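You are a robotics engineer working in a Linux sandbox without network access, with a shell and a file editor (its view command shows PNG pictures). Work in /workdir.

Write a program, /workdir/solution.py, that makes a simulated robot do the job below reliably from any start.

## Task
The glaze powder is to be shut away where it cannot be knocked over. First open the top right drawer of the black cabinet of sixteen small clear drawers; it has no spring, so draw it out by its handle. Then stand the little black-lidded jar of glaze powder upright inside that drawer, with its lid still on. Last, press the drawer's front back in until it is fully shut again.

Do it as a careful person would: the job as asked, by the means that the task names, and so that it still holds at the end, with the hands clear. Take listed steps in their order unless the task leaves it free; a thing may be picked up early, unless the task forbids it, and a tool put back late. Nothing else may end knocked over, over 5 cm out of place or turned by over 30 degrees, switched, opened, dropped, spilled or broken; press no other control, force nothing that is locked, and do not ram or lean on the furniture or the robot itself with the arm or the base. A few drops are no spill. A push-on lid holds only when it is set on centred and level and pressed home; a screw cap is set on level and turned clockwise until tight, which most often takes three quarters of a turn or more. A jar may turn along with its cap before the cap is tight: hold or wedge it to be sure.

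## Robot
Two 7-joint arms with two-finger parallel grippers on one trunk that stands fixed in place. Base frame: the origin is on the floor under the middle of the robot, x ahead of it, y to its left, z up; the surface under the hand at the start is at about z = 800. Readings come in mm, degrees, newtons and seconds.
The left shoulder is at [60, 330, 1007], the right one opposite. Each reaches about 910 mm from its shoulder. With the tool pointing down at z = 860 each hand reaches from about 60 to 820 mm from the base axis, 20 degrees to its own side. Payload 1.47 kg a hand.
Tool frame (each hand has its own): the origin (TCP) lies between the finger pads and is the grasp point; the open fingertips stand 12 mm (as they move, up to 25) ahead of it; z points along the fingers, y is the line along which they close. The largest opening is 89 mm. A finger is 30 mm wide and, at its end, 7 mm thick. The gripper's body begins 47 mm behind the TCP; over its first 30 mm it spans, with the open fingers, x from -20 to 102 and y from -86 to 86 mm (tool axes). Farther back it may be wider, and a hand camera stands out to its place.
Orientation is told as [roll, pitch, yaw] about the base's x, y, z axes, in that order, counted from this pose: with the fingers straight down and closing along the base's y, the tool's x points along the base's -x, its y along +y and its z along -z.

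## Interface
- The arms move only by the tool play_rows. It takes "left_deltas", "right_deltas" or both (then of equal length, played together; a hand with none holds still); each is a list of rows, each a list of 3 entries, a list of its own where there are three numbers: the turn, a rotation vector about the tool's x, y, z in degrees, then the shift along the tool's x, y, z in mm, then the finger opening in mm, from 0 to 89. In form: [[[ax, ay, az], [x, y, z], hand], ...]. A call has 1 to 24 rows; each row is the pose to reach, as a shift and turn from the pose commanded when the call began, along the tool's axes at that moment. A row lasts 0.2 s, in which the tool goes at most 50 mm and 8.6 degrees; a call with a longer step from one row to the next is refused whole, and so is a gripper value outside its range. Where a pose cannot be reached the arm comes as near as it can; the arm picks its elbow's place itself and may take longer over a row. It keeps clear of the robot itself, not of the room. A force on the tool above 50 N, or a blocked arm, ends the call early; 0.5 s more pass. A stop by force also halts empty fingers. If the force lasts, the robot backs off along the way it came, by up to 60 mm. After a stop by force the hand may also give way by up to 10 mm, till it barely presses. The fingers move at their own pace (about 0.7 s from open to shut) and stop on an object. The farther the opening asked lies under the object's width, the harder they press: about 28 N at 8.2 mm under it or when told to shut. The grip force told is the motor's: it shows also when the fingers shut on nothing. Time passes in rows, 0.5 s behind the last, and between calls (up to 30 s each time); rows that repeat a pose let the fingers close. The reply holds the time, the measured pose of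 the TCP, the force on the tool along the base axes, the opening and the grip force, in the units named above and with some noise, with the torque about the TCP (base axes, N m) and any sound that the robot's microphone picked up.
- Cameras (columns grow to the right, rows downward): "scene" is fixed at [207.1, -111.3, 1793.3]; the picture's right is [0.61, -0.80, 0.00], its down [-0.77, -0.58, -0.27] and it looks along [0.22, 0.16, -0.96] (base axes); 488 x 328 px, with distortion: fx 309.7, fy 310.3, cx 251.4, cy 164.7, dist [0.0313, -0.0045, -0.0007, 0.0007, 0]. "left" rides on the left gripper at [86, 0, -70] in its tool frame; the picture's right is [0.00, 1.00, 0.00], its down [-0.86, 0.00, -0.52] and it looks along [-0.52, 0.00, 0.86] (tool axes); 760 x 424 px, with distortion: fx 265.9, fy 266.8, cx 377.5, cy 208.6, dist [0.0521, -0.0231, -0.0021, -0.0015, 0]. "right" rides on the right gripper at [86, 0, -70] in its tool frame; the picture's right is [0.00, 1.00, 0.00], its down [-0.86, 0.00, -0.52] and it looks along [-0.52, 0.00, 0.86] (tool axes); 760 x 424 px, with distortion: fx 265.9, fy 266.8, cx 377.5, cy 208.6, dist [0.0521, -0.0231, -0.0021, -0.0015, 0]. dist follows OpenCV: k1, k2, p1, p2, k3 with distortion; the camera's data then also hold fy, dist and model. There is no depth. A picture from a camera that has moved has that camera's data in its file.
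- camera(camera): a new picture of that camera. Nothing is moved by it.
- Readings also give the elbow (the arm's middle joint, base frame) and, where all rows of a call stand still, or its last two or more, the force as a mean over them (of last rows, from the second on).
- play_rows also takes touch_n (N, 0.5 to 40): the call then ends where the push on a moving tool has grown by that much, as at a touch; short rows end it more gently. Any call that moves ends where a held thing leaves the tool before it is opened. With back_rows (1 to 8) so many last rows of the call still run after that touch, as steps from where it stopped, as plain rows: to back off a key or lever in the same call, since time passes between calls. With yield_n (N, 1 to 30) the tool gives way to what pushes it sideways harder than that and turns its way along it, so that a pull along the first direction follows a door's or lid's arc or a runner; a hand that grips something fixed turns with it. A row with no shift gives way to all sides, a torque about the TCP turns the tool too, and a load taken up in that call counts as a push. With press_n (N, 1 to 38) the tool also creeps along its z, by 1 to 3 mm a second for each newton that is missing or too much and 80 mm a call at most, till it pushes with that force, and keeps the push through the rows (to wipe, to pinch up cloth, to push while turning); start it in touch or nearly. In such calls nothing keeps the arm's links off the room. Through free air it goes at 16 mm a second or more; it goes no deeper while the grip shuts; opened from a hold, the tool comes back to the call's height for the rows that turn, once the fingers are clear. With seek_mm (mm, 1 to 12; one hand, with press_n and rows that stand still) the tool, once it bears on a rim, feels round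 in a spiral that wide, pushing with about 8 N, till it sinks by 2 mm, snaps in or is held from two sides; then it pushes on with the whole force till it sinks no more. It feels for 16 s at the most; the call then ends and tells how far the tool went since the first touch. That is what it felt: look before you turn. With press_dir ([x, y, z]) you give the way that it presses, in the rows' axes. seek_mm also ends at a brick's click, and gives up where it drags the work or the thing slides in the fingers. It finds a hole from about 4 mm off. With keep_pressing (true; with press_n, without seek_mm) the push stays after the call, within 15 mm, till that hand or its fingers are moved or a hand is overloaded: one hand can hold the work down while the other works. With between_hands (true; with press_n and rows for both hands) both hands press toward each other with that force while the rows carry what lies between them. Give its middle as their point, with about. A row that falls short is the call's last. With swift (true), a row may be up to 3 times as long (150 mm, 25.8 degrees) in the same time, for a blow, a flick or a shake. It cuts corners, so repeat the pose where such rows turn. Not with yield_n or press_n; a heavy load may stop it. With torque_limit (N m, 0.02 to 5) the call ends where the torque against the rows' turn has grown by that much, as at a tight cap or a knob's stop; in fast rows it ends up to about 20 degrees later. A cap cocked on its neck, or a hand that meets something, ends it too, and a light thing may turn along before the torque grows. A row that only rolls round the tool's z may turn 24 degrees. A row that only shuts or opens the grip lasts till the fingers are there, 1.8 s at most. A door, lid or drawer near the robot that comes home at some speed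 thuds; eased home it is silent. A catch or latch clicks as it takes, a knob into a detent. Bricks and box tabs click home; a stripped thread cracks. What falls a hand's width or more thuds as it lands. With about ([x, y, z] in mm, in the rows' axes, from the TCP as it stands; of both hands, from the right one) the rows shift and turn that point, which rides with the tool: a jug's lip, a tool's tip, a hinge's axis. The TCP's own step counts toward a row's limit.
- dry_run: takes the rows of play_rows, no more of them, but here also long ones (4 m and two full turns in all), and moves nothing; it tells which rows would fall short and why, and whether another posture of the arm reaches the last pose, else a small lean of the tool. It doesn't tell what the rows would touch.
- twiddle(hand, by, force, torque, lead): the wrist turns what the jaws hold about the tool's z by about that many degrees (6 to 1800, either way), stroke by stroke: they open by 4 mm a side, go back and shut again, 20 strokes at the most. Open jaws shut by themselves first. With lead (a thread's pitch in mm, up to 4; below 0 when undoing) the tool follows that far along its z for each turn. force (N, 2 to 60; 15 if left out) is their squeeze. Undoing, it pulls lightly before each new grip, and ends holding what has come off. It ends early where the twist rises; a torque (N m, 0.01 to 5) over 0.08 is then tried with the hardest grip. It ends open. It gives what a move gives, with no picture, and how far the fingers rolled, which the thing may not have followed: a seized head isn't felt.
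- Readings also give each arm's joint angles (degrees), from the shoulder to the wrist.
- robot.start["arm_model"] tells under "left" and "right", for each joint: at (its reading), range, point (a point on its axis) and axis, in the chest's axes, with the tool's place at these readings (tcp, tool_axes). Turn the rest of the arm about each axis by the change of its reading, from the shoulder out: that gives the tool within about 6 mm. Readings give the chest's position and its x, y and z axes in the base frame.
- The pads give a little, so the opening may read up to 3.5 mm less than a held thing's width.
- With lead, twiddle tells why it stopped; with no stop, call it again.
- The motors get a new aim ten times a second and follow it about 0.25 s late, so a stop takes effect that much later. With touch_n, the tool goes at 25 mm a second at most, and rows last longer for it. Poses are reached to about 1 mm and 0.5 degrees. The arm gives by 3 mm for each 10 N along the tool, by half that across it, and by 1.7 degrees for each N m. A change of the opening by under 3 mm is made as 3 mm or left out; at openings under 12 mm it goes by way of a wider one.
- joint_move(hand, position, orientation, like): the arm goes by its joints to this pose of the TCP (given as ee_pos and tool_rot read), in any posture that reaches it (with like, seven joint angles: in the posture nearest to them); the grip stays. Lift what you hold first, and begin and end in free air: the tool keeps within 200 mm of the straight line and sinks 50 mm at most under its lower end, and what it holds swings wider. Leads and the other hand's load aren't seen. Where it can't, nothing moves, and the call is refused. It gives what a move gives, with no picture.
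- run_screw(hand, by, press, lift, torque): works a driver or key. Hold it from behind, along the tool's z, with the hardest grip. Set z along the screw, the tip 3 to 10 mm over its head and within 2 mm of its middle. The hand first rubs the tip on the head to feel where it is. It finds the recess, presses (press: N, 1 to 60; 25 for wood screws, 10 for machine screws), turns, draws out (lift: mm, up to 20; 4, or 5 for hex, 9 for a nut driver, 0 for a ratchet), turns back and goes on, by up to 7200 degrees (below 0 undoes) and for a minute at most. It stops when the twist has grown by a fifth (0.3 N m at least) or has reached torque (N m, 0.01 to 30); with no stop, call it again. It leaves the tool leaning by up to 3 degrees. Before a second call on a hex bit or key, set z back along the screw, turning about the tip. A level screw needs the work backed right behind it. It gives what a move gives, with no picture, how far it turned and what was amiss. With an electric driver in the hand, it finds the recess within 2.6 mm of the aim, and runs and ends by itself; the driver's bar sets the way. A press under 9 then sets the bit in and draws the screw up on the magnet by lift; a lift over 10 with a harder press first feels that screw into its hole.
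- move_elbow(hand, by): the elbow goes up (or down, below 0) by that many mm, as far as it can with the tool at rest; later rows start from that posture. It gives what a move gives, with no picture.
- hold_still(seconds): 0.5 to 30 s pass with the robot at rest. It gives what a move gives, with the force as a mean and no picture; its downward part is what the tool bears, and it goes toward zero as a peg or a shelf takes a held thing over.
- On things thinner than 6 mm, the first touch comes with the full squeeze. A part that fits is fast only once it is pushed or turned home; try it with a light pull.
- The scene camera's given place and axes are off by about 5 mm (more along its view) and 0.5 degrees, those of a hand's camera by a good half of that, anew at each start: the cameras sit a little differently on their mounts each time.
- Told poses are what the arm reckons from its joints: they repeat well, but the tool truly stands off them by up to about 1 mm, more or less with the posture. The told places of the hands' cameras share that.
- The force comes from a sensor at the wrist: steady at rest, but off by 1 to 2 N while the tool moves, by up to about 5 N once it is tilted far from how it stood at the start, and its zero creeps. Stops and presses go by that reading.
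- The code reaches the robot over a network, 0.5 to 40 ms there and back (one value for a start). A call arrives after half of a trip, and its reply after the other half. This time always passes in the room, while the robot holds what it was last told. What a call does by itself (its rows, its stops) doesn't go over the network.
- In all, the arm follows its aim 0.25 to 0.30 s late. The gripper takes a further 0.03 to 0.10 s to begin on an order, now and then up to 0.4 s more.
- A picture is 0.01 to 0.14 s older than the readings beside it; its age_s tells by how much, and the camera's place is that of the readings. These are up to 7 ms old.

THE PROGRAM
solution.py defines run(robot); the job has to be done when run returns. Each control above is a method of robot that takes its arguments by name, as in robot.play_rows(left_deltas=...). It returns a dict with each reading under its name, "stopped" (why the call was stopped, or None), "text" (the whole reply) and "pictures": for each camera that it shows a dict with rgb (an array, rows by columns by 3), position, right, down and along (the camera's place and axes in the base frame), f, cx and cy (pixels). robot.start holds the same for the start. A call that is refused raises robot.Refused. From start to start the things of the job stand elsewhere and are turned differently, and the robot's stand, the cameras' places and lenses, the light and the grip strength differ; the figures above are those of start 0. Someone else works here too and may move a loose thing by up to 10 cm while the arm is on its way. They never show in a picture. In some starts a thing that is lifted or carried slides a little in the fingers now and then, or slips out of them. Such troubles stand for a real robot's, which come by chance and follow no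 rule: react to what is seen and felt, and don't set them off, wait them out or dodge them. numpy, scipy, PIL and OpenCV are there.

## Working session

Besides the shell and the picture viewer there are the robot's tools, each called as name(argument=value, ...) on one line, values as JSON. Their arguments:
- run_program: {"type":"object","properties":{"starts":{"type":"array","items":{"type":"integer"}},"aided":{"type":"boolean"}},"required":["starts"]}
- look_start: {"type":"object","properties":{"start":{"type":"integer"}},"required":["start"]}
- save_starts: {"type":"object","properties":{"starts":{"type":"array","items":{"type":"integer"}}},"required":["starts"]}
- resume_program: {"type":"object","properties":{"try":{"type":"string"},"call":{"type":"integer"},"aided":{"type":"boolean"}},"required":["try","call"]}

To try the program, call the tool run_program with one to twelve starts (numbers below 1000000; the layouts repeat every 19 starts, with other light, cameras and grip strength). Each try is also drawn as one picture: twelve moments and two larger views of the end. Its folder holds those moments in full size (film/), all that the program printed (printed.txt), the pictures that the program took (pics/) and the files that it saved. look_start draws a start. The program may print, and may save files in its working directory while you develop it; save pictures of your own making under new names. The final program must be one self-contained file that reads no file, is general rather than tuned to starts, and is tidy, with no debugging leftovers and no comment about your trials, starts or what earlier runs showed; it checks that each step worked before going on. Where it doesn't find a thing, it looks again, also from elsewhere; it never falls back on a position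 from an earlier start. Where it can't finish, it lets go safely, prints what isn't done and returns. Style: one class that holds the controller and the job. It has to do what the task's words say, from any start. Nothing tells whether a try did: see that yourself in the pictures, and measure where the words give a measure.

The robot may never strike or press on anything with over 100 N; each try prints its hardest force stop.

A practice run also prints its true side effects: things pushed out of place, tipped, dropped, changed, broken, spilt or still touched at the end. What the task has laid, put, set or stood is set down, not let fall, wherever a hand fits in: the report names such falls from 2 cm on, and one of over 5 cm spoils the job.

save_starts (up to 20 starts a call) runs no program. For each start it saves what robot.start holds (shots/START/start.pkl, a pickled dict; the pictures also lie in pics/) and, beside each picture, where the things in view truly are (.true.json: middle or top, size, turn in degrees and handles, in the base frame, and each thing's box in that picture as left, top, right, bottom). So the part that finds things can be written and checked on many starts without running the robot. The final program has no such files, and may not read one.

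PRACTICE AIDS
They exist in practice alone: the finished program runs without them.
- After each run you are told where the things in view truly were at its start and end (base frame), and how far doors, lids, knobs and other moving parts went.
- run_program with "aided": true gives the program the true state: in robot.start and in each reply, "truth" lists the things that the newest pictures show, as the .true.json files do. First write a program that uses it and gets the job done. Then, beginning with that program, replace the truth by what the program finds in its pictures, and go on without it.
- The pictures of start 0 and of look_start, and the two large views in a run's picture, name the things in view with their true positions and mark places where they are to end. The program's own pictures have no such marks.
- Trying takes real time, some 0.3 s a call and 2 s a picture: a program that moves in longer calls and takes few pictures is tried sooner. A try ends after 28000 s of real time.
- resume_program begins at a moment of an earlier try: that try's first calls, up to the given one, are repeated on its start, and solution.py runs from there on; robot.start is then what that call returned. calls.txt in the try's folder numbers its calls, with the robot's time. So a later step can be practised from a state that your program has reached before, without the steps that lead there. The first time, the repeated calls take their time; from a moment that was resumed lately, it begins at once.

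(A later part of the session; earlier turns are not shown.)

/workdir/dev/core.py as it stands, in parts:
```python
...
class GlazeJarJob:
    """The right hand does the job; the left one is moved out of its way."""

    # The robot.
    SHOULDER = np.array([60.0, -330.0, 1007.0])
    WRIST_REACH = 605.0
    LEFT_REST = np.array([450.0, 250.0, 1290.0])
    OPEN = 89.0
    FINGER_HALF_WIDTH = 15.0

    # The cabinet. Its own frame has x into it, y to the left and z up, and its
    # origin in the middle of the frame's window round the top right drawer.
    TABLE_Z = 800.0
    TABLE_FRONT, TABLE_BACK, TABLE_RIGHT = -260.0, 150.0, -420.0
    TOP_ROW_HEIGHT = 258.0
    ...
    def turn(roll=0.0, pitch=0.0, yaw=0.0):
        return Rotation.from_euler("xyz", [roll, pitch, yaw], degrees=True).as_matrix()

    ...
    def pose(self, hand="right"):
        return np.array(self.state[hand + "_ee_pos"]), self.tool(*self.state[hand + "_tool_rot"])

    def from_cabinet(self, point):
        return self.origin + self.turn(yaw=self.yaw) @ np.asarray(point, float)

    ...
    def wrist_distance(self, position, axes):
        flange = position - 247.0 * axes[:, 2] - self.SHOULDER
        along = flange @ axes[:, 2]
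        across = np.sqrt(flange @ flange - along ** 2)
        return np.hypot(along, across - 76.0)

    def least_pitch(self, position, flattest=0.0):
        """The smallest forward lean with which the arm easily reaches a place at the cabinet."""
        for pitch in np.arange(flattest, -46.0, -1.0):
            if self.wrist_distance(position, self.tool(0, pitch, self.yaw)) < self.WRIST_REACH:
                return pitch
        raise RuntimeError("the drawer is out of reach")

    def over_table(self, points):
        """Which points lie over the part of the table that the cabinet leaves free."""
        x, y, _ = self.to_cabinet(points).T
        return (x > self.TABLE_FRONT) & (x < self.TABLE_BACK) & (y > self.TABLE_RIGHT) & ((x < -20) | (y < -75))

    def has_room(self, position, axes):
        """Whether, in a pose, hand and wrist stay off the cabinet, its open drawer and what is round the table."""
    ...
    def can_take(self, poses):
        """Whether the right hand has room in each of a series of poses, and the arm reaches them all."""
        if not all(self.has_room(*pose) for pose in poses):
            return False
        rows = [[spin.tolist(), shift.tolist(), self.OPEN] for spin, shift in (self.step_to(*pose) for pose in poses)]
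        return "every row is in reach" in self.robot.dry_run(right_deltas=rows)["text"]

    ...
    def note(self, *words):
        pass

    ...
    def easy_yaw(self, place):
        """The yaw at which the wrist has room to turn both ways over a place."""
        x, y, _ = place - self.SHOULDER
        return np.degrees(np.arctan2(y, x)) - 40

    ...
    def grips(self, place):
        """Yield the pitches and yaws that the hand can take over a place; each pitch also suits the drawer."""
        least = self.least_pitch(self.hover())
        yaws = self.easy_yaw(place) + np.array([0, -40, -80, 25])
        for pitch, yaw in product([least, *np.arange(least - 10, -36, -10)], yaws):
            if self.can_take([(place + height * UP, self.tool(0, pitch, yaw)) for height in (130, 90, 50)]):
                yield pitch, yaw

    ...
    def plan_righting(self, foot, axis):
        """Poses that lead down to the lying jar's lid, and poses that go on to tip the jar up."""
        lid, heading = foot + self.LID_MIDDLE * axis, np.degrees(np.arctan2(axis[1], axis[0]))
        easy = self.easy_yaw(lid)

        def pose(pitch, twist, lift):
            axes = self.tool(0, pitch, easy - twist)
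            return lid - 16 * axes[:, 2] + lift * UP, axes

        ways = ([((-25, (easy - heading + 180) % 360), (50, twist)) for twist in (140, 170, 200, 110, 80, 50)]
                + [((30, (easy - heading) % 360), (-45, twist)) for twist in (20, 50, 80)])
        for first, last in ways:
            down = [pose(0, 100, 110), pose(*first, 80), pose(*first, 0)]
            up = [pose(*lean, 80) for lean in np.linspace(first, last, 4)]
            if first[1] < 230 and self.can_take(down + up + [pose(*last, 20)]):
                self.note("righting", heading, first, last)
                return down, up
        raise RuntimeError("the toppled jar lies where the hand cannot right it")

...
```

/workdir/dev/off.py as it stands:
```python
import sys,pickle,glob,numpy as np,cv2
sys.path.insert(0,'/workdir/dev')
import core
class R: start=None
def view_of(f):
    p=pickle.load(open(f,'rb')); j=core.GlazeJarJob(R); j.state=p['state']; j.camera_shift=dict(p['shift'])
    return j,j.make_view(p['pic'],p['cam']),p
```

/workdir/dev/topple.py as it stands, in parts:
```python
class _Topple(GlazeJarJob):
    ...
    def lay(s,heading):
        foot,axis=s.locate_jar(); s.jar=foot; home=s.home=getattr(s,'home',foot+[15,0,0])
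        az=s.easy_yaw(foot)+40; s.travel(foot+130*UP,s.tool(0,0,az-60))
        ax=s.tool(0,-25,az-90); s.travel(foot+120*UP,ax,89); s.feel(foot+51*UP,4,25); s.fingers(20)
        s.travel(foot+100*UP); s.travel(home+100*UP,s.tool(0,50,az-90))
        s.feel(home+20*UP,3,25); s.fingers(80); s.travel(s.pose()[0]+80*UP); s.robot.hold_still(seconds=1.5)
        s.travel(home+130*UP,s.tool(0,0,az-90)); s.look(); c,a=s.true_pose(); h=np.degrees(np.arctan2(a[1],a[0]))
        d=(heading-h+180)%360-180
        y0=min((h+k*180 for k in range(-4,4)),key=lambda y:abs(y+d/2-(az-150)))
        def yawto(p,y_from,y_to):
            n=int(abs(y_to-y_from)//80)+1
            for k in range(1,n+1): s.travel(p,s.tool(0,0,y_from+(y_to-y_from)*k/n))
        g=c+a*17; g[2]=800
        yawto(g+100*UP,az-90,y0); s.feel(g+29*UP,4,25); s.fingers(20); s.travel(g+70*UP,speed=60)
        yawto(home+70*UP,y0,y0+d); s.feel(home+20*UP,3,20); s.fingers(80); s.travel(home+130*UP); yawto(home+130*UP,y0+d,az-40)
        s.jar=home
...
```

run_program(starts=[6,14,16,5], aided=true)

```text
start 6: the program ran to its end; ended at 478 s after 275 calls; force stops 0; side effects: none; picture: runs/013_start6/film.png
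truly, at the start (base frame, mm): top right parts cabinet drawer middle [659.0, 24.0, 1048.0], slid to 0.0 (shut 0.0, open 125.0); glaze powder jar middle [518.0, -260.0, 824.0], turned -90.0 degrees; lid middle [518.0, -260.0, 845.0], turned -90.0 degrees; model door step middle [617.0, 217.0, 1035.0], turned -99.0 degrees; top third parts cabinet drawer middle [659.0, 121.0, 1048.0], slid to 0.0 (shut 0.0, open 125.0); model plank middle [614.0, 121.0, 959.0], turned -95.0 degrees; model kerbstone middle [617.0, 24.0, 964.0], turned -82.0 degrees; top second parts cabinet drawer middle [659.0, 218.0, 1048.0], slid to 0.0 (shut 0.0, open 125.0); model door step middle [660.0, 220.0, 1035.0], turned -83.0 degrees; model cobble middle [616.0, 315.0, 1036.0], turned -86.0 degrees; cork tile middle [618.0, 218.0, 960.0], turned -97.0 degrees; second right parts cabinet drawer middle [659.0, 24.0, 975.0], slid to 0.0 (shut 0.0, open 125.0); second third parts cabinet drawer middle [659.0, 121.0, 975.0], slid to 0.0 (shut 0.0, open 125.0)
truly, at the end (base frame, mm): top right parts cabinet drawer middle [659.0, 24.0, 1048.0], slid to -0.0 (shut 0.0, open 125.0); glaze powder jar middle [634.0, 25.0, 1055.0], turned 106.0 degrees; lid middle [634.0, 25.0, 1076.0], turned 106.0 degrees; model kerbstone middle [617.0, 24.0, 964.0], turned -82.0 degrees; top third parts cabinet drawer middle [659.0, 121.0, 1048.0], slid to 0.0 (shut 0.0, open 125.0); model plank middle [614.0, 121.0, 959.0], turned -95.0 degrees; second right parts cabinet drawer middle [659.0, 24.0, 975.0], slid to 0.0 (shut 0.0, open 125.0); model kerbstone middle [657.0, 24.0, 964.0], turned -96.0 degrees; model door step middle [617.0, 217.0, 1035.0], turned -99.0 degrees; second third parts cabinet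 drawer middle [659.0, 121.0, 975.0], slid to 0.0 (shut 0.0, open 125.0); model plank middle [659.0, 124.0, 959.0], turned -90.0 degrees; top second parts cabinet drawer middle [659.0, 218.0, 1048.0], slid to 0.0 (shut 0.0, open 125.0); balsa strip middle [619.0, 25.0, 887.0], turned -83.0 degrees; model door step middle [660.0, 220.0, 1035.0], turned -83.0 degrees; cork tile middle [618.0, 218.0, 960.0], turned -97.0 degrees; third right parts cabinet drawer middle [659.0, 24.0, 902.0], slid to 0.0 (shut 0.0, open 125.0)
truly, parts that move: top right parts cabinet drawer slides from 0 (shut) to 125 (open) mm: 0 at the start, 0 to 120.8 on the way, -0 at the end; top third parts cabinet drawer slides from 0 (shut) to 125 (open) mm: 0 at the start, 0 to 0 on the way, 0 at the end; top second parts cabinet drawer slides from 0 (shut) to 125 (open) mm: 0 at the start, 0 to 0 on the way, 0 at the end; second right parts cabinet drawer slides from 0 (shut) to 125 (open) mm: 0 at the start, 0 to 0 on the way, 0 at the end; second third parts cabinet drawer slides from 0 (shut) to 125 (open) mm: 0 at the start, 0 to 0 on the way, 0 at the end; top left parts cabinet drawer slides from 0 (shut) to 125 (open) mm: 0 at the start, 0 to 0 on the way, 0 at the end; second second parts cabinet drawer slides from 0 (shut) to 125 (open) mm: 0 at the start, 0 to 0 on the way, 0 at the end; second left parts cabinet drawer slides from 0 (shut) to 125 (open) mm: 0 at the start, 0 to 0 on the way, 0 at the end
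Done: the jar stands in the shut drawer.

start 14: the program ran to its end; ended at 130 s after 70 calls; force stops 0; side effects: none; picture: runs/013_start14/film.png
truly, at the start (base frame, mm): top right parts cabinet drawer middle [659.0, 24.0, 1048.0], slid to 0.0 (shut 0.0, open 125.0); glaze powder jar middle [400.0, -229.0, 824.0], turned -90.0 degrees; top right parts cabinet drawer inside top [661.0, 24.0, 1031.0], turned -90.0 degrees; model door step middle [617.0, 216.0, 1035.0], turned -99.0 degrees; top third parts cabinet drawer middle [659.0, 121.0, 1048.0], slid to 0.0 (shut 0.0, open 125.0); top second parts cabinet drawer middle [659.0, 218.0, 1048.0], slid to 0.0 (shut 0.0, open 125.0); model plank middle [614.0, 121.0, 959.0], turned -95.0 degrees; model kerbstone middle [617.0, 24.0, 964.0], turned -82.0 degrees; model door step middle [660.0, 220.0, 1035.0], turned -83.0 degrees
truly, at the end (base frame, mm): top right parts cabinet drawer middle [539.0, 24.0, 1048.0], slid to 119.6 (shut 0.0, open 125.0); glaze powder jar middle [387.0, -229.0, 824.0], turned -5.0 degrees; top right parts cabinet drawer inside top [541.0, 24.0, 1031.0], turned -90.0 degrees; lid middle [387.0, -229.0, 845.0], turned -5.0 degrees; ink pad middle [550.0, -269.0, 808.0], turned -90.0 degrees; record board middle [430.0, -89.0, 801.0], turned -86.0 degrees; rubber stamp middle [600.0, -139.0, 839.0], turned -90.0 degrees; model door step middle [617.0, 216.0, 1035.0], turned -99.0 degrees; top second parts cabinet drawer middle [659.0, 218.0, 1048.0], slid to 0.0 (shut 0.0, open 125.0); top left parts cabinet drawer middle [659.0, 315.0, 1048.0], slid to 0.0 (shut 0.0, open 125.0); model kerbstone middle [617.0, 24.0, 964.0], turned -82.0 degrees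; model door step middle [660.0, 220.0, 1035.0], turned -83.0 degrees; balsa strip middle [619.0, 24.0, 887.0], turned -83.0 degrees; top third parts cabinet drawer middle [659.0, 121.0, 1048.0], slid to 0.0 (shut 0.0, open 125.0); second right parts cabinet drawer middle [659.0, 24.0, 975.0], slid to 0.0 (shut 0.0, open 125.0); model timber beam middle [615.0, 24.0, 816.0], turned -82.0 degrees
truly, parts that move: top right parts cabinet drawer slides from 0 (shut) to 125 (open) mm: 0 at the start, 0 to 119.6 on the way, 119.6 at the end; top third parts cabinet drawer slides from 0 (shut) to 125 (open) mm: 0 at the start, 0 to 0 on the way, 0 at the end; top second parts cabinet drawer slides from 0 (shut) to 125 (open) mm: 0 at the start, 0 to 0 on the way, 0 at the end; top left parts cabinet drawer slides from 0 (shut) to 125 (open) mm: 0 at the start, 0 to 0 on the way, 0 at the end; second second parts cabinet drawer slides from 0 (shut) to 125 (open) mm: 0 at the start, 0 to 0 on the way, 0 at the end; second left parts cabinet drawer slides from 0 (shut) to 125 (open) mm: 0 at the start, 0 to 0 on the way, 0 at the end; second third parts cabinet drawer slides from 0 (shut) to 125 (open) mm: 0 at the start, 0 to 0 on the way, 0 at the end; second right parts cabinet drawer slides from 0 (shut) to 125 (open) mm: 0 at the start, 0 to 0 on the way, 0 at the end
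Not done: stand the jar in the drawer, shut the drawer; the right hand does not reach [402.0, -242.0, 1060.0].

start 16: the program ran to its end; ended at 487 s after 283 calls; force stops 0; side effects: none; picture: runs/013_start16/film.png
truly, at the start (base frame, mm): top right parts cabinet drawer middle [709.0, 24.0, 1048.0], slid to 0.0 (shut 0.0, open 125.0); glaze powder jar middle [499.0, -260.0, 824.0], turned -90.0 degrees; top right parts cabinet drawer inside top [711.0, 24.0, 1031.0], turned -90.0 degrees; lid middle [499.0, -260.0, 845.0], turned -90.0 degrees
truly, at the end (base frame, mm): top right parts cabinet drawer middle [709.0, 24.0, 1048.0], slid to -0.0 (shut 0.0, open 125.0); glaze powder jar middle [682.0, 24.0, 1055.0], turned 169.0 degrees; top right parts cabinet drawer inside top [711.0, 24.0, 1031.0], turned -90.0 degrees; lid middle [682.0, 24.0, 1076.0], turned 169.0 degrees; model kerbstone middle [667.0, 24.0, 964.0], turned -82.0 degrees; top third parts cabinet drawer middle [709.0, 121.0, 1048.0], slid to 0.0 (shut 0.0, open 125.0); model plank middle [664.0, 121.0, 959.0], turned -95.0 degrees; second right parts cabinet drawer middle [709.0, 24.0, 975.0], slid to 0.0 (shut 0.0, open 125.0); model kerbstone middle [707.0, 24.0, 964.0], turned -96.0 degrees; model door step middle [667.0, 216.0, 1035.0], turned -99.0 degrees; second third parts cabinet drawer middle [709.0, 121.0, 975.0], slid to 0.0 (shut 0.0, open 125.0); model plank middle [709.0, 124.0, 959.0], turned -90.0 degrees; balsa strip middle [669.0, 24.0, 887.0], turned -83.0 degrees; top second parts cabinet drawer middle [709.0, 218.0, 1048.0], slid to 0.0 (shut 0.0, open 125.0); model door step middle [710.0, 220.0, 1035.0], turned -83.0 degrees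; third right parts cabinet drawer middle [709.0, 24.0, 902.0], slid to 0.0 (shut 0.0, open 125.0)
truly, parts that move: top right parts cabinet drawer slides from 0 (shut) to 125 (open) mm: 0 at the start, 0 to 120.1 on the way, -0 at the end; top second parts cabinet drawer slides from 0 (shut) to 125 (open) mm: 0 at the start, 0 to 0 on the way, 0 at the end; top left parts cabinet drawer slides from 0 (shut) to 125 (open) mm: 0 at the start, 0 to 0 on the way, 0 at the end; top third parts cabinet drawer slides from 0 (shut) to 125 (open) mm: 0 at the start, 0 to 0 on the way, 0 at the end; second second parts cabinet drawer slides from 0 (shut) to 125 (open) mm: 0 at the start, 0 to 0 on the way, 0 at the end; second left parts cabinet drawer slides from 0 (shut) to 125 (open) mm: 0 at the start, 0 to 0 on the way, 0 at the end; second right parts cabinet drawer slides from 0 (shut) to 125 (open) mm: 0 at the start, 0 to 0 on the way, 0 at the end; second third parts cabinet drawer slides from 0 (shut) to 125 (open) mm: 0 at the start, 0 to 0 on the way, 0 at the end
Done: the jar stands in the shut drawer.

start 5: the program ran to its end; ended at 472 s after 273 calls; force stops 0; side effects: none; picture: runs/013_start5/film.png
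truly, at the start (base frame, mm): top right parts cabinet drawer middle [609.0, 24.0, 1048.0], slid to 0.0 (shut 0.0, open 125.0); glaze powder jar middle [430.0, -260.0, 824.0], turned -90.0 degrees; model door step middle [567.0, 216.0, 1035.0], turned -99.0 degrees; top third parts cabinet drawer middle [609.0, 121.0, 1048.0], slid to 0.0 (shut 0.0, open 125.0); top second parts cabinet drawer middle [609.0, 218.0, 1048.0], slid to 0.0 (shut 0.0, open 125.0); model door step middle [610.0, 220.0, 1035.0], turned -83.0 degrees; model plank middle [564.0, 121.0, 959.0], turned -95.0 degrees; model cobble middle [566.0, 315.0, 1036.0], turned -86.0 degrees; cork tile middle [568.0, 218.0, 960.0], turned -97.0 degrees; model kerbstone middle [567.0, 24.0, 964.0], turned -82.0 degrees; second third parts cabinet drawer middle [609.0, 121.0, 975.0], slid to 0.0 (shut 0.0, open 125.0); top left parts cabinet drawer middle [609.0, 315.0, 1048.0], slid to 0.0 (shut 0.0, open 125.0); second second parts cabinet drawer middle [609.0, 218.0, 975.0], slid to 0.0 (shut 0.0, open 125.0); second right parts cabinet drawer middle [609.0, 24.0, 975.0], slid to 0.0 (shut 0.0, open 125.0); model coping stone middle [565.0, 313.0, 962.0], turned -98.0 degrees; model floor tile middle [569.0, 124.0, 887.0], turned -89.0 degrees
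truly, at the end (base frame, mm): top right parts cabinet drawer middle [609.0, 24.0, 1048.0], slid to -0.0 (shut 0.0, open 125.0); glaze powder jar middle [583.0, 24.0, 1055.0], turned -81.0 degrees; lid middle [583.0, 24.0, 1076.0], turned -81.0 degrees; model kerbstone middle [567.0, 24.0, 964.0], turned -82.0 degrees; top third parts cabinet drawer middle [609.0, 121.0, 1048.0], slid to 0.0 (shut 0.0, open 125.0); model plank middle [564.0, 121.0, 959.0], turned -95.0 degrees; second right parts cabinet drawer middle [609.0, 24.0, 975.0], slid to 0.0 (shut 0.0, open 125.0); model kerbstone middle [607.0, 24.0, 964.0], turned -96.0 degrees; model door step middle [567.0, 216.0, 1035.0], turned -99.0 degrees; second third parts cabinet drawer middle [609.0, 121.0, 975.0], slid to 0.0 (shut 0.0, open 125.0); model plank middle [609.0, 124.0, 959.0], turned -90.0 degrees; model cobble middle [566.0, 315.0, 1036.0], turned -86.0 degrees; balsa strip middle [569.0, 24.0, 887.0], turned -83.0 degrees; top second parts cabinet drawer middle [609.0, 218.0, 1048.0], slid to 0.0 (shut 0.0, open 125.0); model door step middle [610.0, 220.0, 1035.0], turned -83.0 degrees; top left parts cabinet drawer middle [609.0, 315.0, 1048.0], slid to 0.0 (shut 0.0, open 125.0)
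truly, parts that move: top right parts cabinet drawer slides from 0 (shut) to 125 (open) mm: 0 at the start, 0 to 119.4 on the way, -0 at the end; top third parts cabinet drawer slides from 0 (shut) to 125 (open) mm: 0 at the start, 0 to 0 on the way, 0 at the end; top second parts cabinet drawer slides from 0 (shut) to 125 (open) mm: 0 at the start, 0 to 0 on the way, 0 at the end; second third parts cabinet drawer slides from 0 (shut) to 125 (open) mm: 0 at the start, 0 to 0 on the way, 0 at the end; top left parts cabinet drawer slides from 0 (shut) to 125 (open) mm: 0 at the start, 0 to 0 on the way, 0 at the end; second second parts cabinet drawer slides from 0 (shut) to 125 (open) mm: 0 at the start, 0 to 0 on the way, 0 at the end; second right parts cabinet drawer slides from 0 (shut) to 125 (open) mm: 0 at the start, 0 to 0 on the way, 0 at the end; second left parts cabinet drawer slides from 0 (shut) to 125 (open) mm: 0 at the start, 0 to 0 on the way, 0 at the end
Done: the jar stands in the shut drawer.
```

```bash
cd /workdir; for d in runs/013_*; do echo == $d; grep "righting\|=== after\|leant\|blocked\|left the tool" $d/log.txt | cut -c1-130; done; echo; grep -v "note\|CAM\|dry_run" runs/013_start14/log.txt | tail -22 | sed 's/<stow_jar//g; s/ F \[[^]]*\]//' | cut -c1-190; grep dry_run runs/013_start14/log.txt | tail -5 | cut -c1-260
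```

```text
== runs/013_start14
   note righting 66.31 (-25, np.float64(90.4095978672407)) (50, 140)
== runs/013_start16
   note righting 18.14 (-25, np.float64(129.8255918706841)) (50, 140)
   note === after {'name': 'glaze powder jar', 'centre': [500.0, -266.0, 824.0], 'size': [44.0, 44.0, 48.0], 'yaw': -2.0, 'tilt': 
   note righting 100.33 (-25, np.float64(48.517849780336576)) (50, 140)
   note === after {'name': 'glaze powder jar', 'centre': [497.0, -262.0, 824.0], 'size': [44.0, 44.0, 48.0], 'yaw': 69.0, 'tilt': 
   note righting -157.65 (30, np.float64(125.71644537279188)) (-45, 20)
   note === after {'name': 'glaze powder jar', 'centre': [500.0, -248.0, 824.0], 'size': [44.0, 44.0, 48.0], 'yaw': 109.0, 'tilt':
   note righting -79.74 (30, np.float64(47.57211120091246)) (-45, 20)
   note === after {'name': 'glaze powder jar', 'centre': [503.0, -255.0, 824.0], 'size': [44.0, 44.0, 48.0], 'yaw': 137.0, 'tilt':
== runs/013_start5
   note righting 45.96 (-25, np.float64(104.50582191289362)) (50, 140)
   note === after {'name': 'glaze powder jar', 'centre': [429.0, -259.0, 824.0], 'size': [44.0, 44.0, 48.0], 'yaw': -13.0, 'tilt':
   note righting 135.0 (-25, np.float64(15.3817814948913)) (50, 140)
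116 right_jar<stow_jar 213.6 [440.5, -254.7, 913.0] [-0.2, -24.9, -44.8] F [0.3, 0.1, 0.1] w 20.4 q [39, -18, -18, 148, -40, 47, -
   note === after {'name': 'glaze powder jar', 'centre': [456.0, -262.0, 824.0], 'size': [44.0, 44.0, 48.0], 'yaw': -165.0, 'tilt'
   note righting -132.72 (30, np.float64(102.22648156418082)) (-45, 20)
   note === after {'name': 'glaze powder jar', 'centre': [437.0, -249.0, 824.0], 'size': [44.0, 44.0, 48.0], 'yaw': -120.0, 'tilt'
   note righting -53.11 (30, np.float64(22.796907212440154)) (-45, 20)
   note === after {'name': 'glaze powder jar', 'centre': [431.0, -251.0, 824.0], 'size': [44.0, 44.0, 48.0], 'yaw': -114.0, 'tilt'
== runs/013_start6
   note righting 78.08 (-25, np.float64(70.5398321567415)) (50, 140)
   note === after {'name': 'glaze powder jar', 'centre': [518.0, -260.0, 824.0], 'size': [44.0, 44.0, 48.0], 'yaw': -4.0, 'tilt': 
   note righting 179.89 (30, np.float64(148.56123011650823)) (-45, 20)
   note === after {'name': 'glaze powder jar', 'centre': [521.0, -244.0, 824.0], 'size': [44.0, 44.0, 48.0], 'yaw': 27.0, 'tilt': 
   note righting -97.01 (30, np.float64(64.69895593265917)) (-45, 20)
   note === after {'name': 'glaze powder jar', 'centre': [528.0, -247.0, 824.0], 'size': [44.0, 44.0, 48.0], 'yaw': 10.0, 'tilt': 
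   note righting -13.95 (-25, np.float64(162.60617466541532)) (50, 140)
   note === after {'name': 'glaze powder jar', 'centre': [520.0, -260.0, 824.0], 'size': [44.0, 44.0, 48.0], 'yaw': 75.0, 'tilt': 

45 travel<go_over_table<locate_jar 88.7 [413.2, -228.5, 930.6] [0.0, -0.2, -23.5] w 88.4 q [29, -18, -12, 141, -5, 56, -136] | J [401.0, -244.0, 821.0] 96 D 119.6   
46 travel<go_over_table<locate_jar 90.3 [414.0, -229.1, 1059.8] [0.0, -0.1, -24.1] w 88.4 q [29, -22, -11, 123, -4, 79, -136] | J [401.0, -244.0, 821.0] 96 D 119.6   
49 travel<look_closely<locate_jar 93.0 [401.8, -242.4, 929.8] [-0.1, -12.5, -25.4] w 88.4 q [26, -27, -7, 152, -16, 48, -125] | J [401.0, -244.0, 821.0] 96 D 119.6   
52 travel<right_jar 97.2 [409.4, -224.4, 944.3] [0.4, 0.1, -123.3] w 70.4 q [13, -19, 4, 140, 1, 59, -41] | J [401.0, -244.0, 821.0] 96 D 119.6   
53 travel<right_jar 98.7 [412.9, -218.9, 913.8] [-0.1, -24.8, -113.8] w 70.4 q [15, 0, 12, 126, -16, 75, -32] | J [401.0, -244.0, 821.0] 96 D 119.6   
54 feel<right_jar 102.9 [412.9, -218.7, 832.6] [-0.1, -24.8, -113.8] w 70.4 q [15, 8, 12, 131, -19, 62, -28] | J [401.0, -244.0, 821.0] 96 D 119.6   
55 fingers<right_jar 104.6 [412.9, -218.6, 832.6] [-0.1, -24.8, -113.8] w 36.4 q [15, 8, 12, 131, -19, 62, -28] | J [401.0, -244.0, 821.0] 96 D 119.6   
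56 right_jar 106.6 [412.3, -218.3, 912.6] [-0.1, -25.3, -113.8] w 36.4 q [15, 0, 12, 126, -16, 75, -32] | J [401.0, -244.0, 902.0] 96 D 119.6   
57 right_jar 108.3 [410.3, -225.3, 914.5] [-0.2, 0.2, -130.0] w 36.4 q [11, -16, 5, 143, 2, 53, -35] | J [397.0, -241.0, 892.0] 71 D 119.6   
58 right_jar 110.1 [403.6, -229.6, 912.8] [0.4, 24.9, -146.6] w 36.4 q [14, -33, 0, 165, 18, 25, -33] | J [396.0, -234.0, 884.0] 46 D 119.6   
59 right_jar 112.5 [398.5, -227.0, 908.6] [-0.1, 50.0, -163.2] w 36.4 q [-8, -40, 45, 168, 128, 10, -100] | J [402.0, -225.0, 879.0] 21 D 119.6   
60 feel<set_down<right_jar 115.8 [399.3, -226.8, 857.9] [-0.4, 50.0, -163.4] w 36.4 q [-23, -32, 56, 167, 152, 18, -126] | J [403.0, -225.0, 828.0] 22 D 119.6 STOP in row 14 (right hand): th
61 feel<set_down<right_jar 116.8 [398.8, -226.7, 857.8] [-0.4, 50.0, -163.4] w 36.4 q [-23, -32, 56, 167, 152, 19, -125] | J [402.0, -225.0, 828.0] 22 D 119.6 STOP in row 2 (right hand): the
62 fingers<right_jar 118.6 [398.8, -226.7, 857.8] [-0.4, 50.0, -163.4] w 69.6 q [-23, -33, 56, 167, 152, 18, -125] | J [387.0, -229.0, 824.0] 0 D 119.6   
63 travel<right_jar 120.9 [398.5, -227.5, 943.9] [-0.4, 50.0, -163.4] w 69.6 q [16, -37, 21, 165, 120, -4, -100] | J [387.0, -229.0, 824.0] 0 D 119.6   
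64 travel<right_jar 123.7 [410.0, -224.2, 945.1] [0.2, 0.1, -123.4] w 69.6 q [134, -46, -85, 113, 133, -77, -172] | J [387.0, -229.0, 824.0] 0 D 119.6   
65 travel<go_over_table<locate_jar 124.6 [409.9, -224.3, 945.2] [0.3, 0.1, -123.4] w 69.6 q [134, -45, -85, 113, 133, -77, -172] | J [387.0, -229.0, 824.0] 0 D 119.6   
66 travel<go_over_table<locate_jar 125.8 [409.9, -224.3, 944.3] [0.3, 0.1, -123.4] w 88.4 q [134, -46, -85, 113, 133, -77, -172] | J [387.0, -229.0, 824.0] 0 D 119.6   
67 travel<go_over_table<locate_jar 126.9 [407.3, -227.0, 963.7] [0.1, 0.0, -106.9] w 88.4 q [138, -66, -72, 115, 120, -95, -176] | J [387.0, -229.0, 824.0] 0 D 119.6   
68 travel<go_over_table<locate_jar 127.7 [407.1, -225.9, 963.9] [0.1, 0.0, -106.9] w 88.4 q [138, -65, -72, 115, 120, -95, -175] | J [387.0, -229.0, 824.0] 0 D 119.6   
69 fingers<let_go 129.0 [407.1, -225.9, 963.9] [0.1, 0.0, -106.9] w 88.4 q [138, -65, -72, 115, 120, -95, -175] | J [387.0, -229.0, 824.0] 0 D 119.6   
70 let_go 130.0 [404.7, -225.8, 972.3] [0.6, 0.2, -106.9] w 88.4 q [137, -65, -71, 115, 120, -95, -175] | J [387.0, -229.0, 824.0] 0 D 119.6   
16 dry_run every row is in reach
48 dry_run every row is in reach
51 dry_run every row is in reach
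```

```bash
cd /workdir; python - <<'E'
s=open('dev/core.py').read()
s=s.replace("    WRIST_REACH = 605.0\n","    WRIST_NEAREST, WRIST_FARTHEST = 200.0, 605.0\n").replace("self.WRIST_REACH","self.WRIST_FARTHEST")
s=s.replace('''and the arm reaches them all."""
        if not all(self.has_room(*pose) for pose in poses):''','''and the arm reaches them with ease."""
        if not all(self.has_room(*pose) and self.wrist_distance(*pose) > self.WRIST_NEAREST for pose in poses):''')
s=s.replace("for twist in (140, 170, 200, 110, 80, 50)]","for twist in (140, 170, 200, 110, 80, 50, 225)]")
open('dev/core.py','w').write(s)
E
cat > dev/t10.py <<'E'
import sys; sys.path.insert(0,'/workdir/dev')
from off import *
class RB:
    start=dict(right_ee_pos=[400,-200,900],right_tool_rot=[0,0,0])
    def dry_run(s=None,**k): return dict(text='every row is in reach')
for ox,jx,jy in [(589.5,-190,-220),(639.5,-190,-177),(589.5,-64,-284),(589.5,-224,-284),(639.5,-226,-284),(689.5,-128,-284),(539.5,-104,-284),(639.5,-190,-325),(589.5,-190,-319)]:
    j=core.GlazeJarJob(RB()); j.origin=np.array([ox,24,1058.]); j.yaw=0.; j.shut_x=-5.; out=[]
    for r_ in (0,50,100):
        for t in range(0,360,30) if r_ else [0]:
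            p=j.from_cabinet([jx+r_*np.cos(np.radians(t)),jy+r_*np.sin(np.radians(t)),-258])
            out.append('-' if not j.over_table(p) else str(min(9,len(list(j.grips(p))))))
    p=j.from_cabinet([jx,jy,-258]); W=[]; N=[]; j.note=lambda *a:N.append(a)
    for h in range(0,360,30):
        a=j.turn(0,4.7,h)[:,0]
        try: j.plan_righting(p+21*core.UP-24*a,a); W.append('%d/%d'%N[-1][3])
        except RuntimeError: W.append('X')
    g=next(j.grips(p))
    print(ox,jx,jy,round(g[0]),round(g[1]-j.easy_yaw(p)),out[0],''.join(out[1:13]),''.join(out[13:]),' '.join(W))
E
python dev/t10.py; cat dev/core.py dev/wrap.py dev/topple.py > solution.py
```

```text
589.5 -190 -220 -13 0 9 999999878999 96279---6999 50/200 50/200 X X 50/200 50/80 X X X -45/20 50/200 50/200
639.5 -190 -177 -21 0 6 463588768877 40248---6886 50/170 X X X 50/170 50/200 -45/20 -45/20 -45/20 -45/20 50/170 50/170
589.5 -64 -284 -13 0 9 999999999999 997889999999 50/140 50/140 50/140 50/140 50/140 50/140 -45/20 -45/20 -45/20 -45/20 50/140 50/140
589.5 -224 -284 -13 0 7 99987---6789 9999-----799 50/200 50/200 50/80 50/80 50/50 X X X X -45/50 50/200 50/200
639.5 -226 -284 -21 0 7 88875---5678 8777-----788 50/200 50/200 50/200 50/200 50/200 X X X -45/20 -45/20 50/200 50/200
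689.5 -128 -284 -29 0 4 444444444444 422234444444 50/140 50/140 50/140 50/140 50/140 -45/20 -45/20 -45/20 -45/20 -45/20 50/140 50/140
539.5 -104 -284 -5 0 9 999999999999 999999999999 50/200 50/200 50/200 50/200 50/200 50/200 X X -45/20 -45/20 50/200 50/200
639.5 -190 -325 -21 0 8 888876557888 88787---5-88 50/200 50/200 50/200 50/200 50/200 -45/20 X X X X X 50/200
589.5 -190 -319 -13 0 9 999987667999 99997---6999 50/200 50/200 50/200 50/225 -45/20 X X X X X 50/200 50/200
```

```bash
cd /workdir; python - <<'E'
s=open('dev/core.py').read()
a=s.index('        ways = ([((-25'); b=s.index('        raise RuntimeError("the toppled jar lies where')
s=s[:a]+'''        for (first, last), swing in product(((-25, 50), (30, -45), (-8, 55), (12, -50)), (0, 30, 60, -60, -90, 85)):
            twist = (easy - heading + (180 if last > 0 else 0) + 20) % 360 - 20
            end = (140 if last > 0 else 20) + swing
            down = [pose(0, 100, 110), pose(first, twist, 80), pose(first, twist, 0)]
            up = [pose(first, twist, 80), pose(0, twist, 80), pose(0, (twist + end) / 2, 80), pose(last, end, 80)]
            if twist < 230 and end > 0 and self.can_take(down + up + [pose(last, end, 20)]):
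                self.note("righting", heading, (first, twist), (last, end))
                return down, up
'''+s[b:]
open('dev/core.py','w').write(s)
E
python dev/t10.py | cut -d' ' -f1-3,9-; cat dev/core.py dev/wrap.py dev/topple.py > solution.py
```

```text
589.5 -190 -220 50/200 50/200 55/200 55/200 50/200 50/200 55/200 -50/20 -50/20 -45/20 50/200 50/200
639.5 -190 -177 50/170 X 55/80 X 50/170 50/200 50/200 -45/20 -45/20 -45/20 50/170 50/170
589.5 -64 -284 50/140 50/140 50/140 50/140 50/140 50/140 -45/20 -45/20 -45/20 -45/20 50/140 50/140
589.5 -224 -284 50/200 50/200 50/200 50/200 50/50 55/225 X X -50/50 -45/50 50/200 50/200
639.5 -226 -284 50/200 50/200 50/200 50/200 50/200 50/200 -50/20 -50/20 -45/20 -45/20 50/200 50/200
689.5 -128 -284 50/140 50/140 50/140 50/140 50/140 50/140 -45/20 -45/20 -45/20 -45/20 50/140 50/140
539.5 -104 -284 50/200 50/200 50/200 50/200 50/200 50/200 -50/20 -50/20 -45/20 -45/20 50/200 50/200
639.5 -190 -325 50/200 50/200 50/200 50/200 50/200 50/200 -50/20 -50/20 -50/20 -50/20 55/200 50/200
589.5 -190 -319 50/200 50/200 50/200 50/200 50/200 55/200 X -50/20 -50/20 -50/20 50/200 50/200
```

```bash
cd /workdir; sed -i 's/(180 if last > 0 else 0) + 20) % 360 - 20/(180 if last > 0 else 0) - first) % 360 + first/' dev/core.py; python dev/t10.py | cut -d' ' -f1-3,9- | grep -o X | wc -l; sed -i 's/foot+\[15,0,0\]/foot+[10,0,0]/' dev/topple.py; cat dev/core.py dev/wrap.py dev/topple.py > solution.py
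```

```text
5
```

run_program(starts=[14,11,13], aided=true)

```text
start 14: the program ran to its end; ended at 392 s after 237 calls; force stops 0; side effects: powder jar tipped; picture: runs/014_start14/film.png
truly, at the start (base frame, mm): top right parts cabinet drawer middle [659.0, 24.0, 1048.0], slid to 0.0 (shut 0.0, open 125.0); glaze powder jar middle [400.0, -229.0, 824.0], turned -90.0 degrees; top right parts cabinet drawer inside top [661.0, 24.0, 1031.0], turned -90.0 degrees; model door step middle [617.0, 216.0, 1035.0], turned -99.0 degrees; top third parts cabinet drawer middle [659.0, 121.0, 1048.0], slid to 0.0 (shut 0.0, open 125.0); top second parts cabinet drawer middle [659.0, 218.0, 1048.0], slid to 0.0 (shut 0.0, open 125.0); model plank middle [614.0, 121.0, 959.0], turned -95.0 degrees; model kerbstone middle [617.0, 24.0, 964.0], turned -82.0 degrees; model door step middle [660.0, 220.0, 1035.0], turned -83.0 degrees
truly, at the end (base frame, mm): top right parts cabinet drawer middle [539.0, 24.0, 1048.0], slid to 120.1 (shut 0.0, open 125.0); glaze powder jar middle [395.0, -218.0, 821.0], turned -117.0 degrees; top right parts cabinet drawer inside top [540.0, 24.0, 1031.0], turned -90.0 degrees; lid middle [414.0, -227.0, 819.0], turned -117.0 degrees; record board middle [430.0, -89.0, 801.0], turned -86.0 degrees; ink pad middle [550.0, -269.0, 808.0], turned -90.0 degrees; rubber stamp middle [600.0, -139.0, 839.0], turned -90.0 degrees; model door step middle [617.0, 216.0, 1035.0], turned -99.0 degrees; top second parts cabinet drawer middle [659.0, 218.0, 1048.0], slid to 0.0 (shut 0.0, open 125.0); top left parts cabinet drawer middle [659.0, 315.0, 1048.0], slid to 0.0 (shut 0.0, open 125.0); model door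 step middle [660.0, 220.0, 1035.0], turned -83.0 degrees; model kerbstone middle [617.0, 24.0, 964.0], turned -82.0 degrees; top third parts cabinet drawer middle [659.0, 121.0, 1048.0], slid to 0.0 (shut 0.0, open 125.0); balsa strip middle [619.0, 24.0, 887.0], turned -83.0 degrees; model kerbstone middle [657.0, 24.0, 964.0], turned -96.0 degrees; second right parts cabinet drawer middle [659.0, 24.0, 975.0], slid to 0.0 (shut 0.0, open 125.0)
truly, parts that move: top right parts cabinet drawer slides from 0 (shut) to 125 (open) mm: 0 at the start, 0 to 120.1 on the way, 120.1 at the end; top third parts cabinet drawer slides from 0 (shut) to 125 (open) mm: 0 at the start, 0 to 0 on the way, 0 at the end; top second parts cabinet drawer slides from 0 (shut) to 125 (open) mm: 0 at the start, 0 to 0 on the way, 0 at the end; top left parts cabinet drawer slides from 0 (shut) to 125 (open) mm: 0 at the start, 0 to 0 on the way, 0 at the end; second second parts cabinet drawer slides from 0 (shut) to 125 (open) mm: 0 at the start, 0 to 0 on the way, 0 at the end; second left parts cabinet drawer slides from 0 (shut) to 125 (open) mm: 0 at the start, 0 to 0 on the way, 0 at the end; second third parts cabinet drawer slides from 0 (shut) to 125 (open) mm: 0 at the start, 0 to 0 on the way, 0 at the end; second right parts cabinet drawer slides from 0 (shut) to 125 (open) mm: 0 at the start, 0 to 0 on the way, 0 at the end
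Not done: stand the jar in the drawer, shut the drawer; the toppled jar lies where the hand cannot right it.

start 11: the program ran to its end; ended at 45 s after 25 calls; force stops 0; side effects: none; picture: runs/014_start11/film.png
truly, at the start (base frame, mm): top right parts cabinet drawer middle [659.0, 24.0, 1048.0], slid to 0.0 (shut 0.0, open 125.0); glaze powder jar middle [400.0, -295.0, 824.0], turned -90.0 degrees; lid middle [400.0, -295.0, 845.0], turned -90.0 degrees; model door step middle [617.0, 217.0, 1035.0], turned -99.0 degrees; model kerbstone middle [617.0, 24.0, 964.0], turned -82.0 degrees; top third parts cabinet drawer middle [659.0, 121.0, 1048.0], slid to 0.0 (shut 0.0, open 125.0); second right parts cabinet drawer middle [659.0, 24.0, 975.0], slid to 0.0 (shut 0.0, open 125.0); record board middle [430.0, -155.0, 801.0], turned -86.0 degrees; top second parts cabinet drawer middle [659.0, 218.0, 1048.0], slid to 0.0 (shut 0.0, open 125.0); model plank middle [614.0, 121.0, 959.0], turned -95.0 degrees; model door step middle [660.0, 220.0, 1035.0], turned -83.0 degrees
truly, at the end (base frame, mm): top right parts cabinet drawer middle [539.0, 24.0, 1048.0], slid to 120.0 (shut 0.0, open 125.0); glaze powder jar middle [403.0, -300.0, 824.0], turned -93.0 degrees; top right parts cabinet drawer inside top [540.0, 24.0, 1031.0], turned -90.0 degrees; lid middle [403.0, -300.0, 845.0], turned -93.0 degrees; record board middle [430.0, -155.0, 801.0], turned -86.0 degrees; ink pad middle [550.0, -335.0, 808.0], turned -90.0 degrees; rubber stamp middle [600.0, -205.0, 839.0], turned -90.0 degrees; model door step middle [617.0, 217.0, 1035.0], turned -99.0 degrees; top second parts cabinet drawer middle [659.0, 218.0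, 1048.0], slid to 0.0 (shut 0.0, open 125.0); top left parts cabinet drawer middle [659.0, 315.0, 1048.0], slid to 0.0 (shut 0.0, open 125.0); model door step middle [660.0, 220.0, 1035.0], turned -83.0 degrees; top third parts cabinet drawer middle [659.0, 121.0, 1048.0], slid to 0.0 (shut 0.0, open 125.0); marker pen middle [420.0, 65.0, 809.0], turned -80.0 degrees; model kerbstone middle [617.0, 24.0, 964.0], turned -82.0 degrees; cork tile middle [618.0, 218.0, 960.0], turned -97.0 degrees; model coping stone middle [615.0, 313.0, 962.0], turned -98.0 degrees
truly, parts that move: top right parts cabinet drawer slides from 0 (shut) to 125 (open) mm: 0 at the start, 0 to 120.2 on the way, 120 at the end; top third parts cabinet drawer slides from 0 (shut) to 125 (open) mm: 0 at the start, 0 to 0 on the way, 0 at the end; second right parts cabinet drawer slides from 0 (shut) to 125 (open) mm: 0 at the start, 0 to 0 on the way, 0 at the end; top second parts cabinet drawer slides from 0 (shut) to 125 (open) mm: 0 at the start, 0 to 0 on the way, 0 at the end; top left parts cabinet drawer slides from 0 (shut) to 125 (open) mm: 0 at the start, 0 to 0 on the way, 0 at the end; second second parts cabinet drawer slides from 0 (shut) to 125 (open) mm: 0 at the start, 0 to 0 on the way, 0 at the end; second left parts cabinet drawer slides from 0 (shut) to 125 (open) mm: 0 at the start, 0 to 0 on the way, 0 at the end; second third parts cabinet drawer slides from 0 (shut) to 125 (open) mm: 0 at the start, 0 to 0 on the way, 0 at the end
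Not done: stand the jar in the drawer, shut the drawer; a move was stopped (stopped in row 3 (right hand): the held thing left the tool; the commanded pose is now the measured one).

start 13: the program ran to its end; ended at 156 s after 110 calls; force stops 0; side effects: powder jar tipped; picture: runs/014_start13/film.png
truly, at the start (base frame, mm): top right parts cabinet drawer middle [709.0, 24.0, 1048.0], slid to 0.0 (shut 0.0, open 125.0); glaze powder jar middle [414.0, -260.0, 824.0], turned -90.0 degrees; top right parts cabinet drawer inside top [710.0, 24.0, 1031.0], turned -90.0 degrees; model door step middle [667.0, 217.0, 1035.0], turned -99.0 degrees; top third parts cabinet drawer middle [709.0, 121.0, 1048.0], slid to 0.0 (shut 0.0, open 125.0); top second parts cabinet drawer middle [709.0, 218.0, 1048.0], slid to 0.0 (shut 0.0, open 125.0); model plank middle [664.0, 121.0, 959.0], turned -95.0 degrees; model cobble middle [666.0, 315.0, 1036.0], turned -86.0 degrees; model door step middle [710.0, 220.0, 1035.0], turned -83.0 degrees; cork tile middle [668.0, 218.0, 960.0], turned -97.0 degrees; lid middle [414.0, -260.0, 845.0], turned -90.0 degrees; model kerbstone middle [667.0, 24.0, 964.0], turned -82.0 degrees; marker pen middle [434.0, 100.0, 809.0], turned -80.0 degrees; second third parts cabinet drawer middle [709.0, 121.0, 975.0], slid to 0.0 (shut 0.0, open 125.0); top left parts cabinet drawer middle [709.0, 315.0, 1048.0], slid to 0.0 (shut 0.0, open 125.0); model plank middle [709.0, 124.0, 959.0], turned -90.0 degrees
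truly, at the end (base frame, mm): top right parts cabinet drawer middle [589.0, 24.0, 1048.0], slid to 119.5 (shut 0.0, open 125.0); glaze powder jar middle [449.0, -259.0, 821.0], turned -120.0 degrees; top right parts cabinet drawer inside top [591.0, 24.0, 1031.0], turned -90.0 degrees; lid middle [470.0, -257.0, 819.0], turned -120.0 degrees; ink pad middle [564.0, -300.0, 808.0], turned -90.0 degrees; record board middle [444.0, -120.0, 801.0], turned -86.0 degrees; rubber stamp middle [614.0, -170.0, 839.0], turned -90.0 degrees; model kerbstone middle [667.0, 24.0, 964.0], turned -82.0 degrees; model door step middle [667.0, 217.0, 1035.0], turned -99.0 degrees; balsa strip middle [669.0, 25.0, 887.0], turned -83.0 degrees; top second parts cabinet drawer middle [709.0, 218.0, 1048.0], slid to 0.0 (shut 0.0, open 125.0); top left parts cabinet drawer middle [709.0, 315.0, 1048.0], slid to 0.0 (shut 0.0, open 125.0); model kerbstone middle [707.0, 24.0, 964.0], turned -96.0 degrees; second right parts cabinet drawer middle [709.0, 24.0, 975.0], slid to 0.0 (shut 0.0, open 125.0); model door step middle [710.0, 220.0, 1035.0], turned -83.0 degrees; model cobble middle [708.0, 317.0, 1036.0], turned -94.0 degrees
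truly, parts that move: top right parts cabinet drawer slides from 0 (shut) to 125 (open) mm: 0 at the start, 0 to 119.5 on the way, 119.5 at the end; top third parts cabinet drawer slides from 0 (shut) to 125 (open) mm: 0 at the start, 0 to 0 on the way, 0 at the end; top second parts cabinet drawer slides from 0 (shut) to 125 (open) mm: 0 at the start, 0 to 0 on the way, 0 at the end; second third parts cabinet drawer slides from 0 (shut) to 125 (open) mm: 0 at the start, 0 to 0 on the way, 0 at the end; top left parts cabinet drawer slides from 0 (shut) to 125 (open) mm: 0 at the start, 0 to 0 on the way, 0 at the end; second second parts cabinet drawer slides from 0 (shut) to 125 (open) mm: 0 at the start, 0 to 0 on the way, 0 at the end; second left parts cabinet drawer slides from 0 (shut) to 125 (open) mm: 0 at the start, 0 to 0 on the way, 0 at the end; second right parts cabinet drawer slides from 0 (shut) to 125 (open) mm: 0 at the start, 0 to 0 on the way, 0 at the end
Not done: stand the jar in the drawer, shut the drawer; the jar was not found where the hand can get at it.
```

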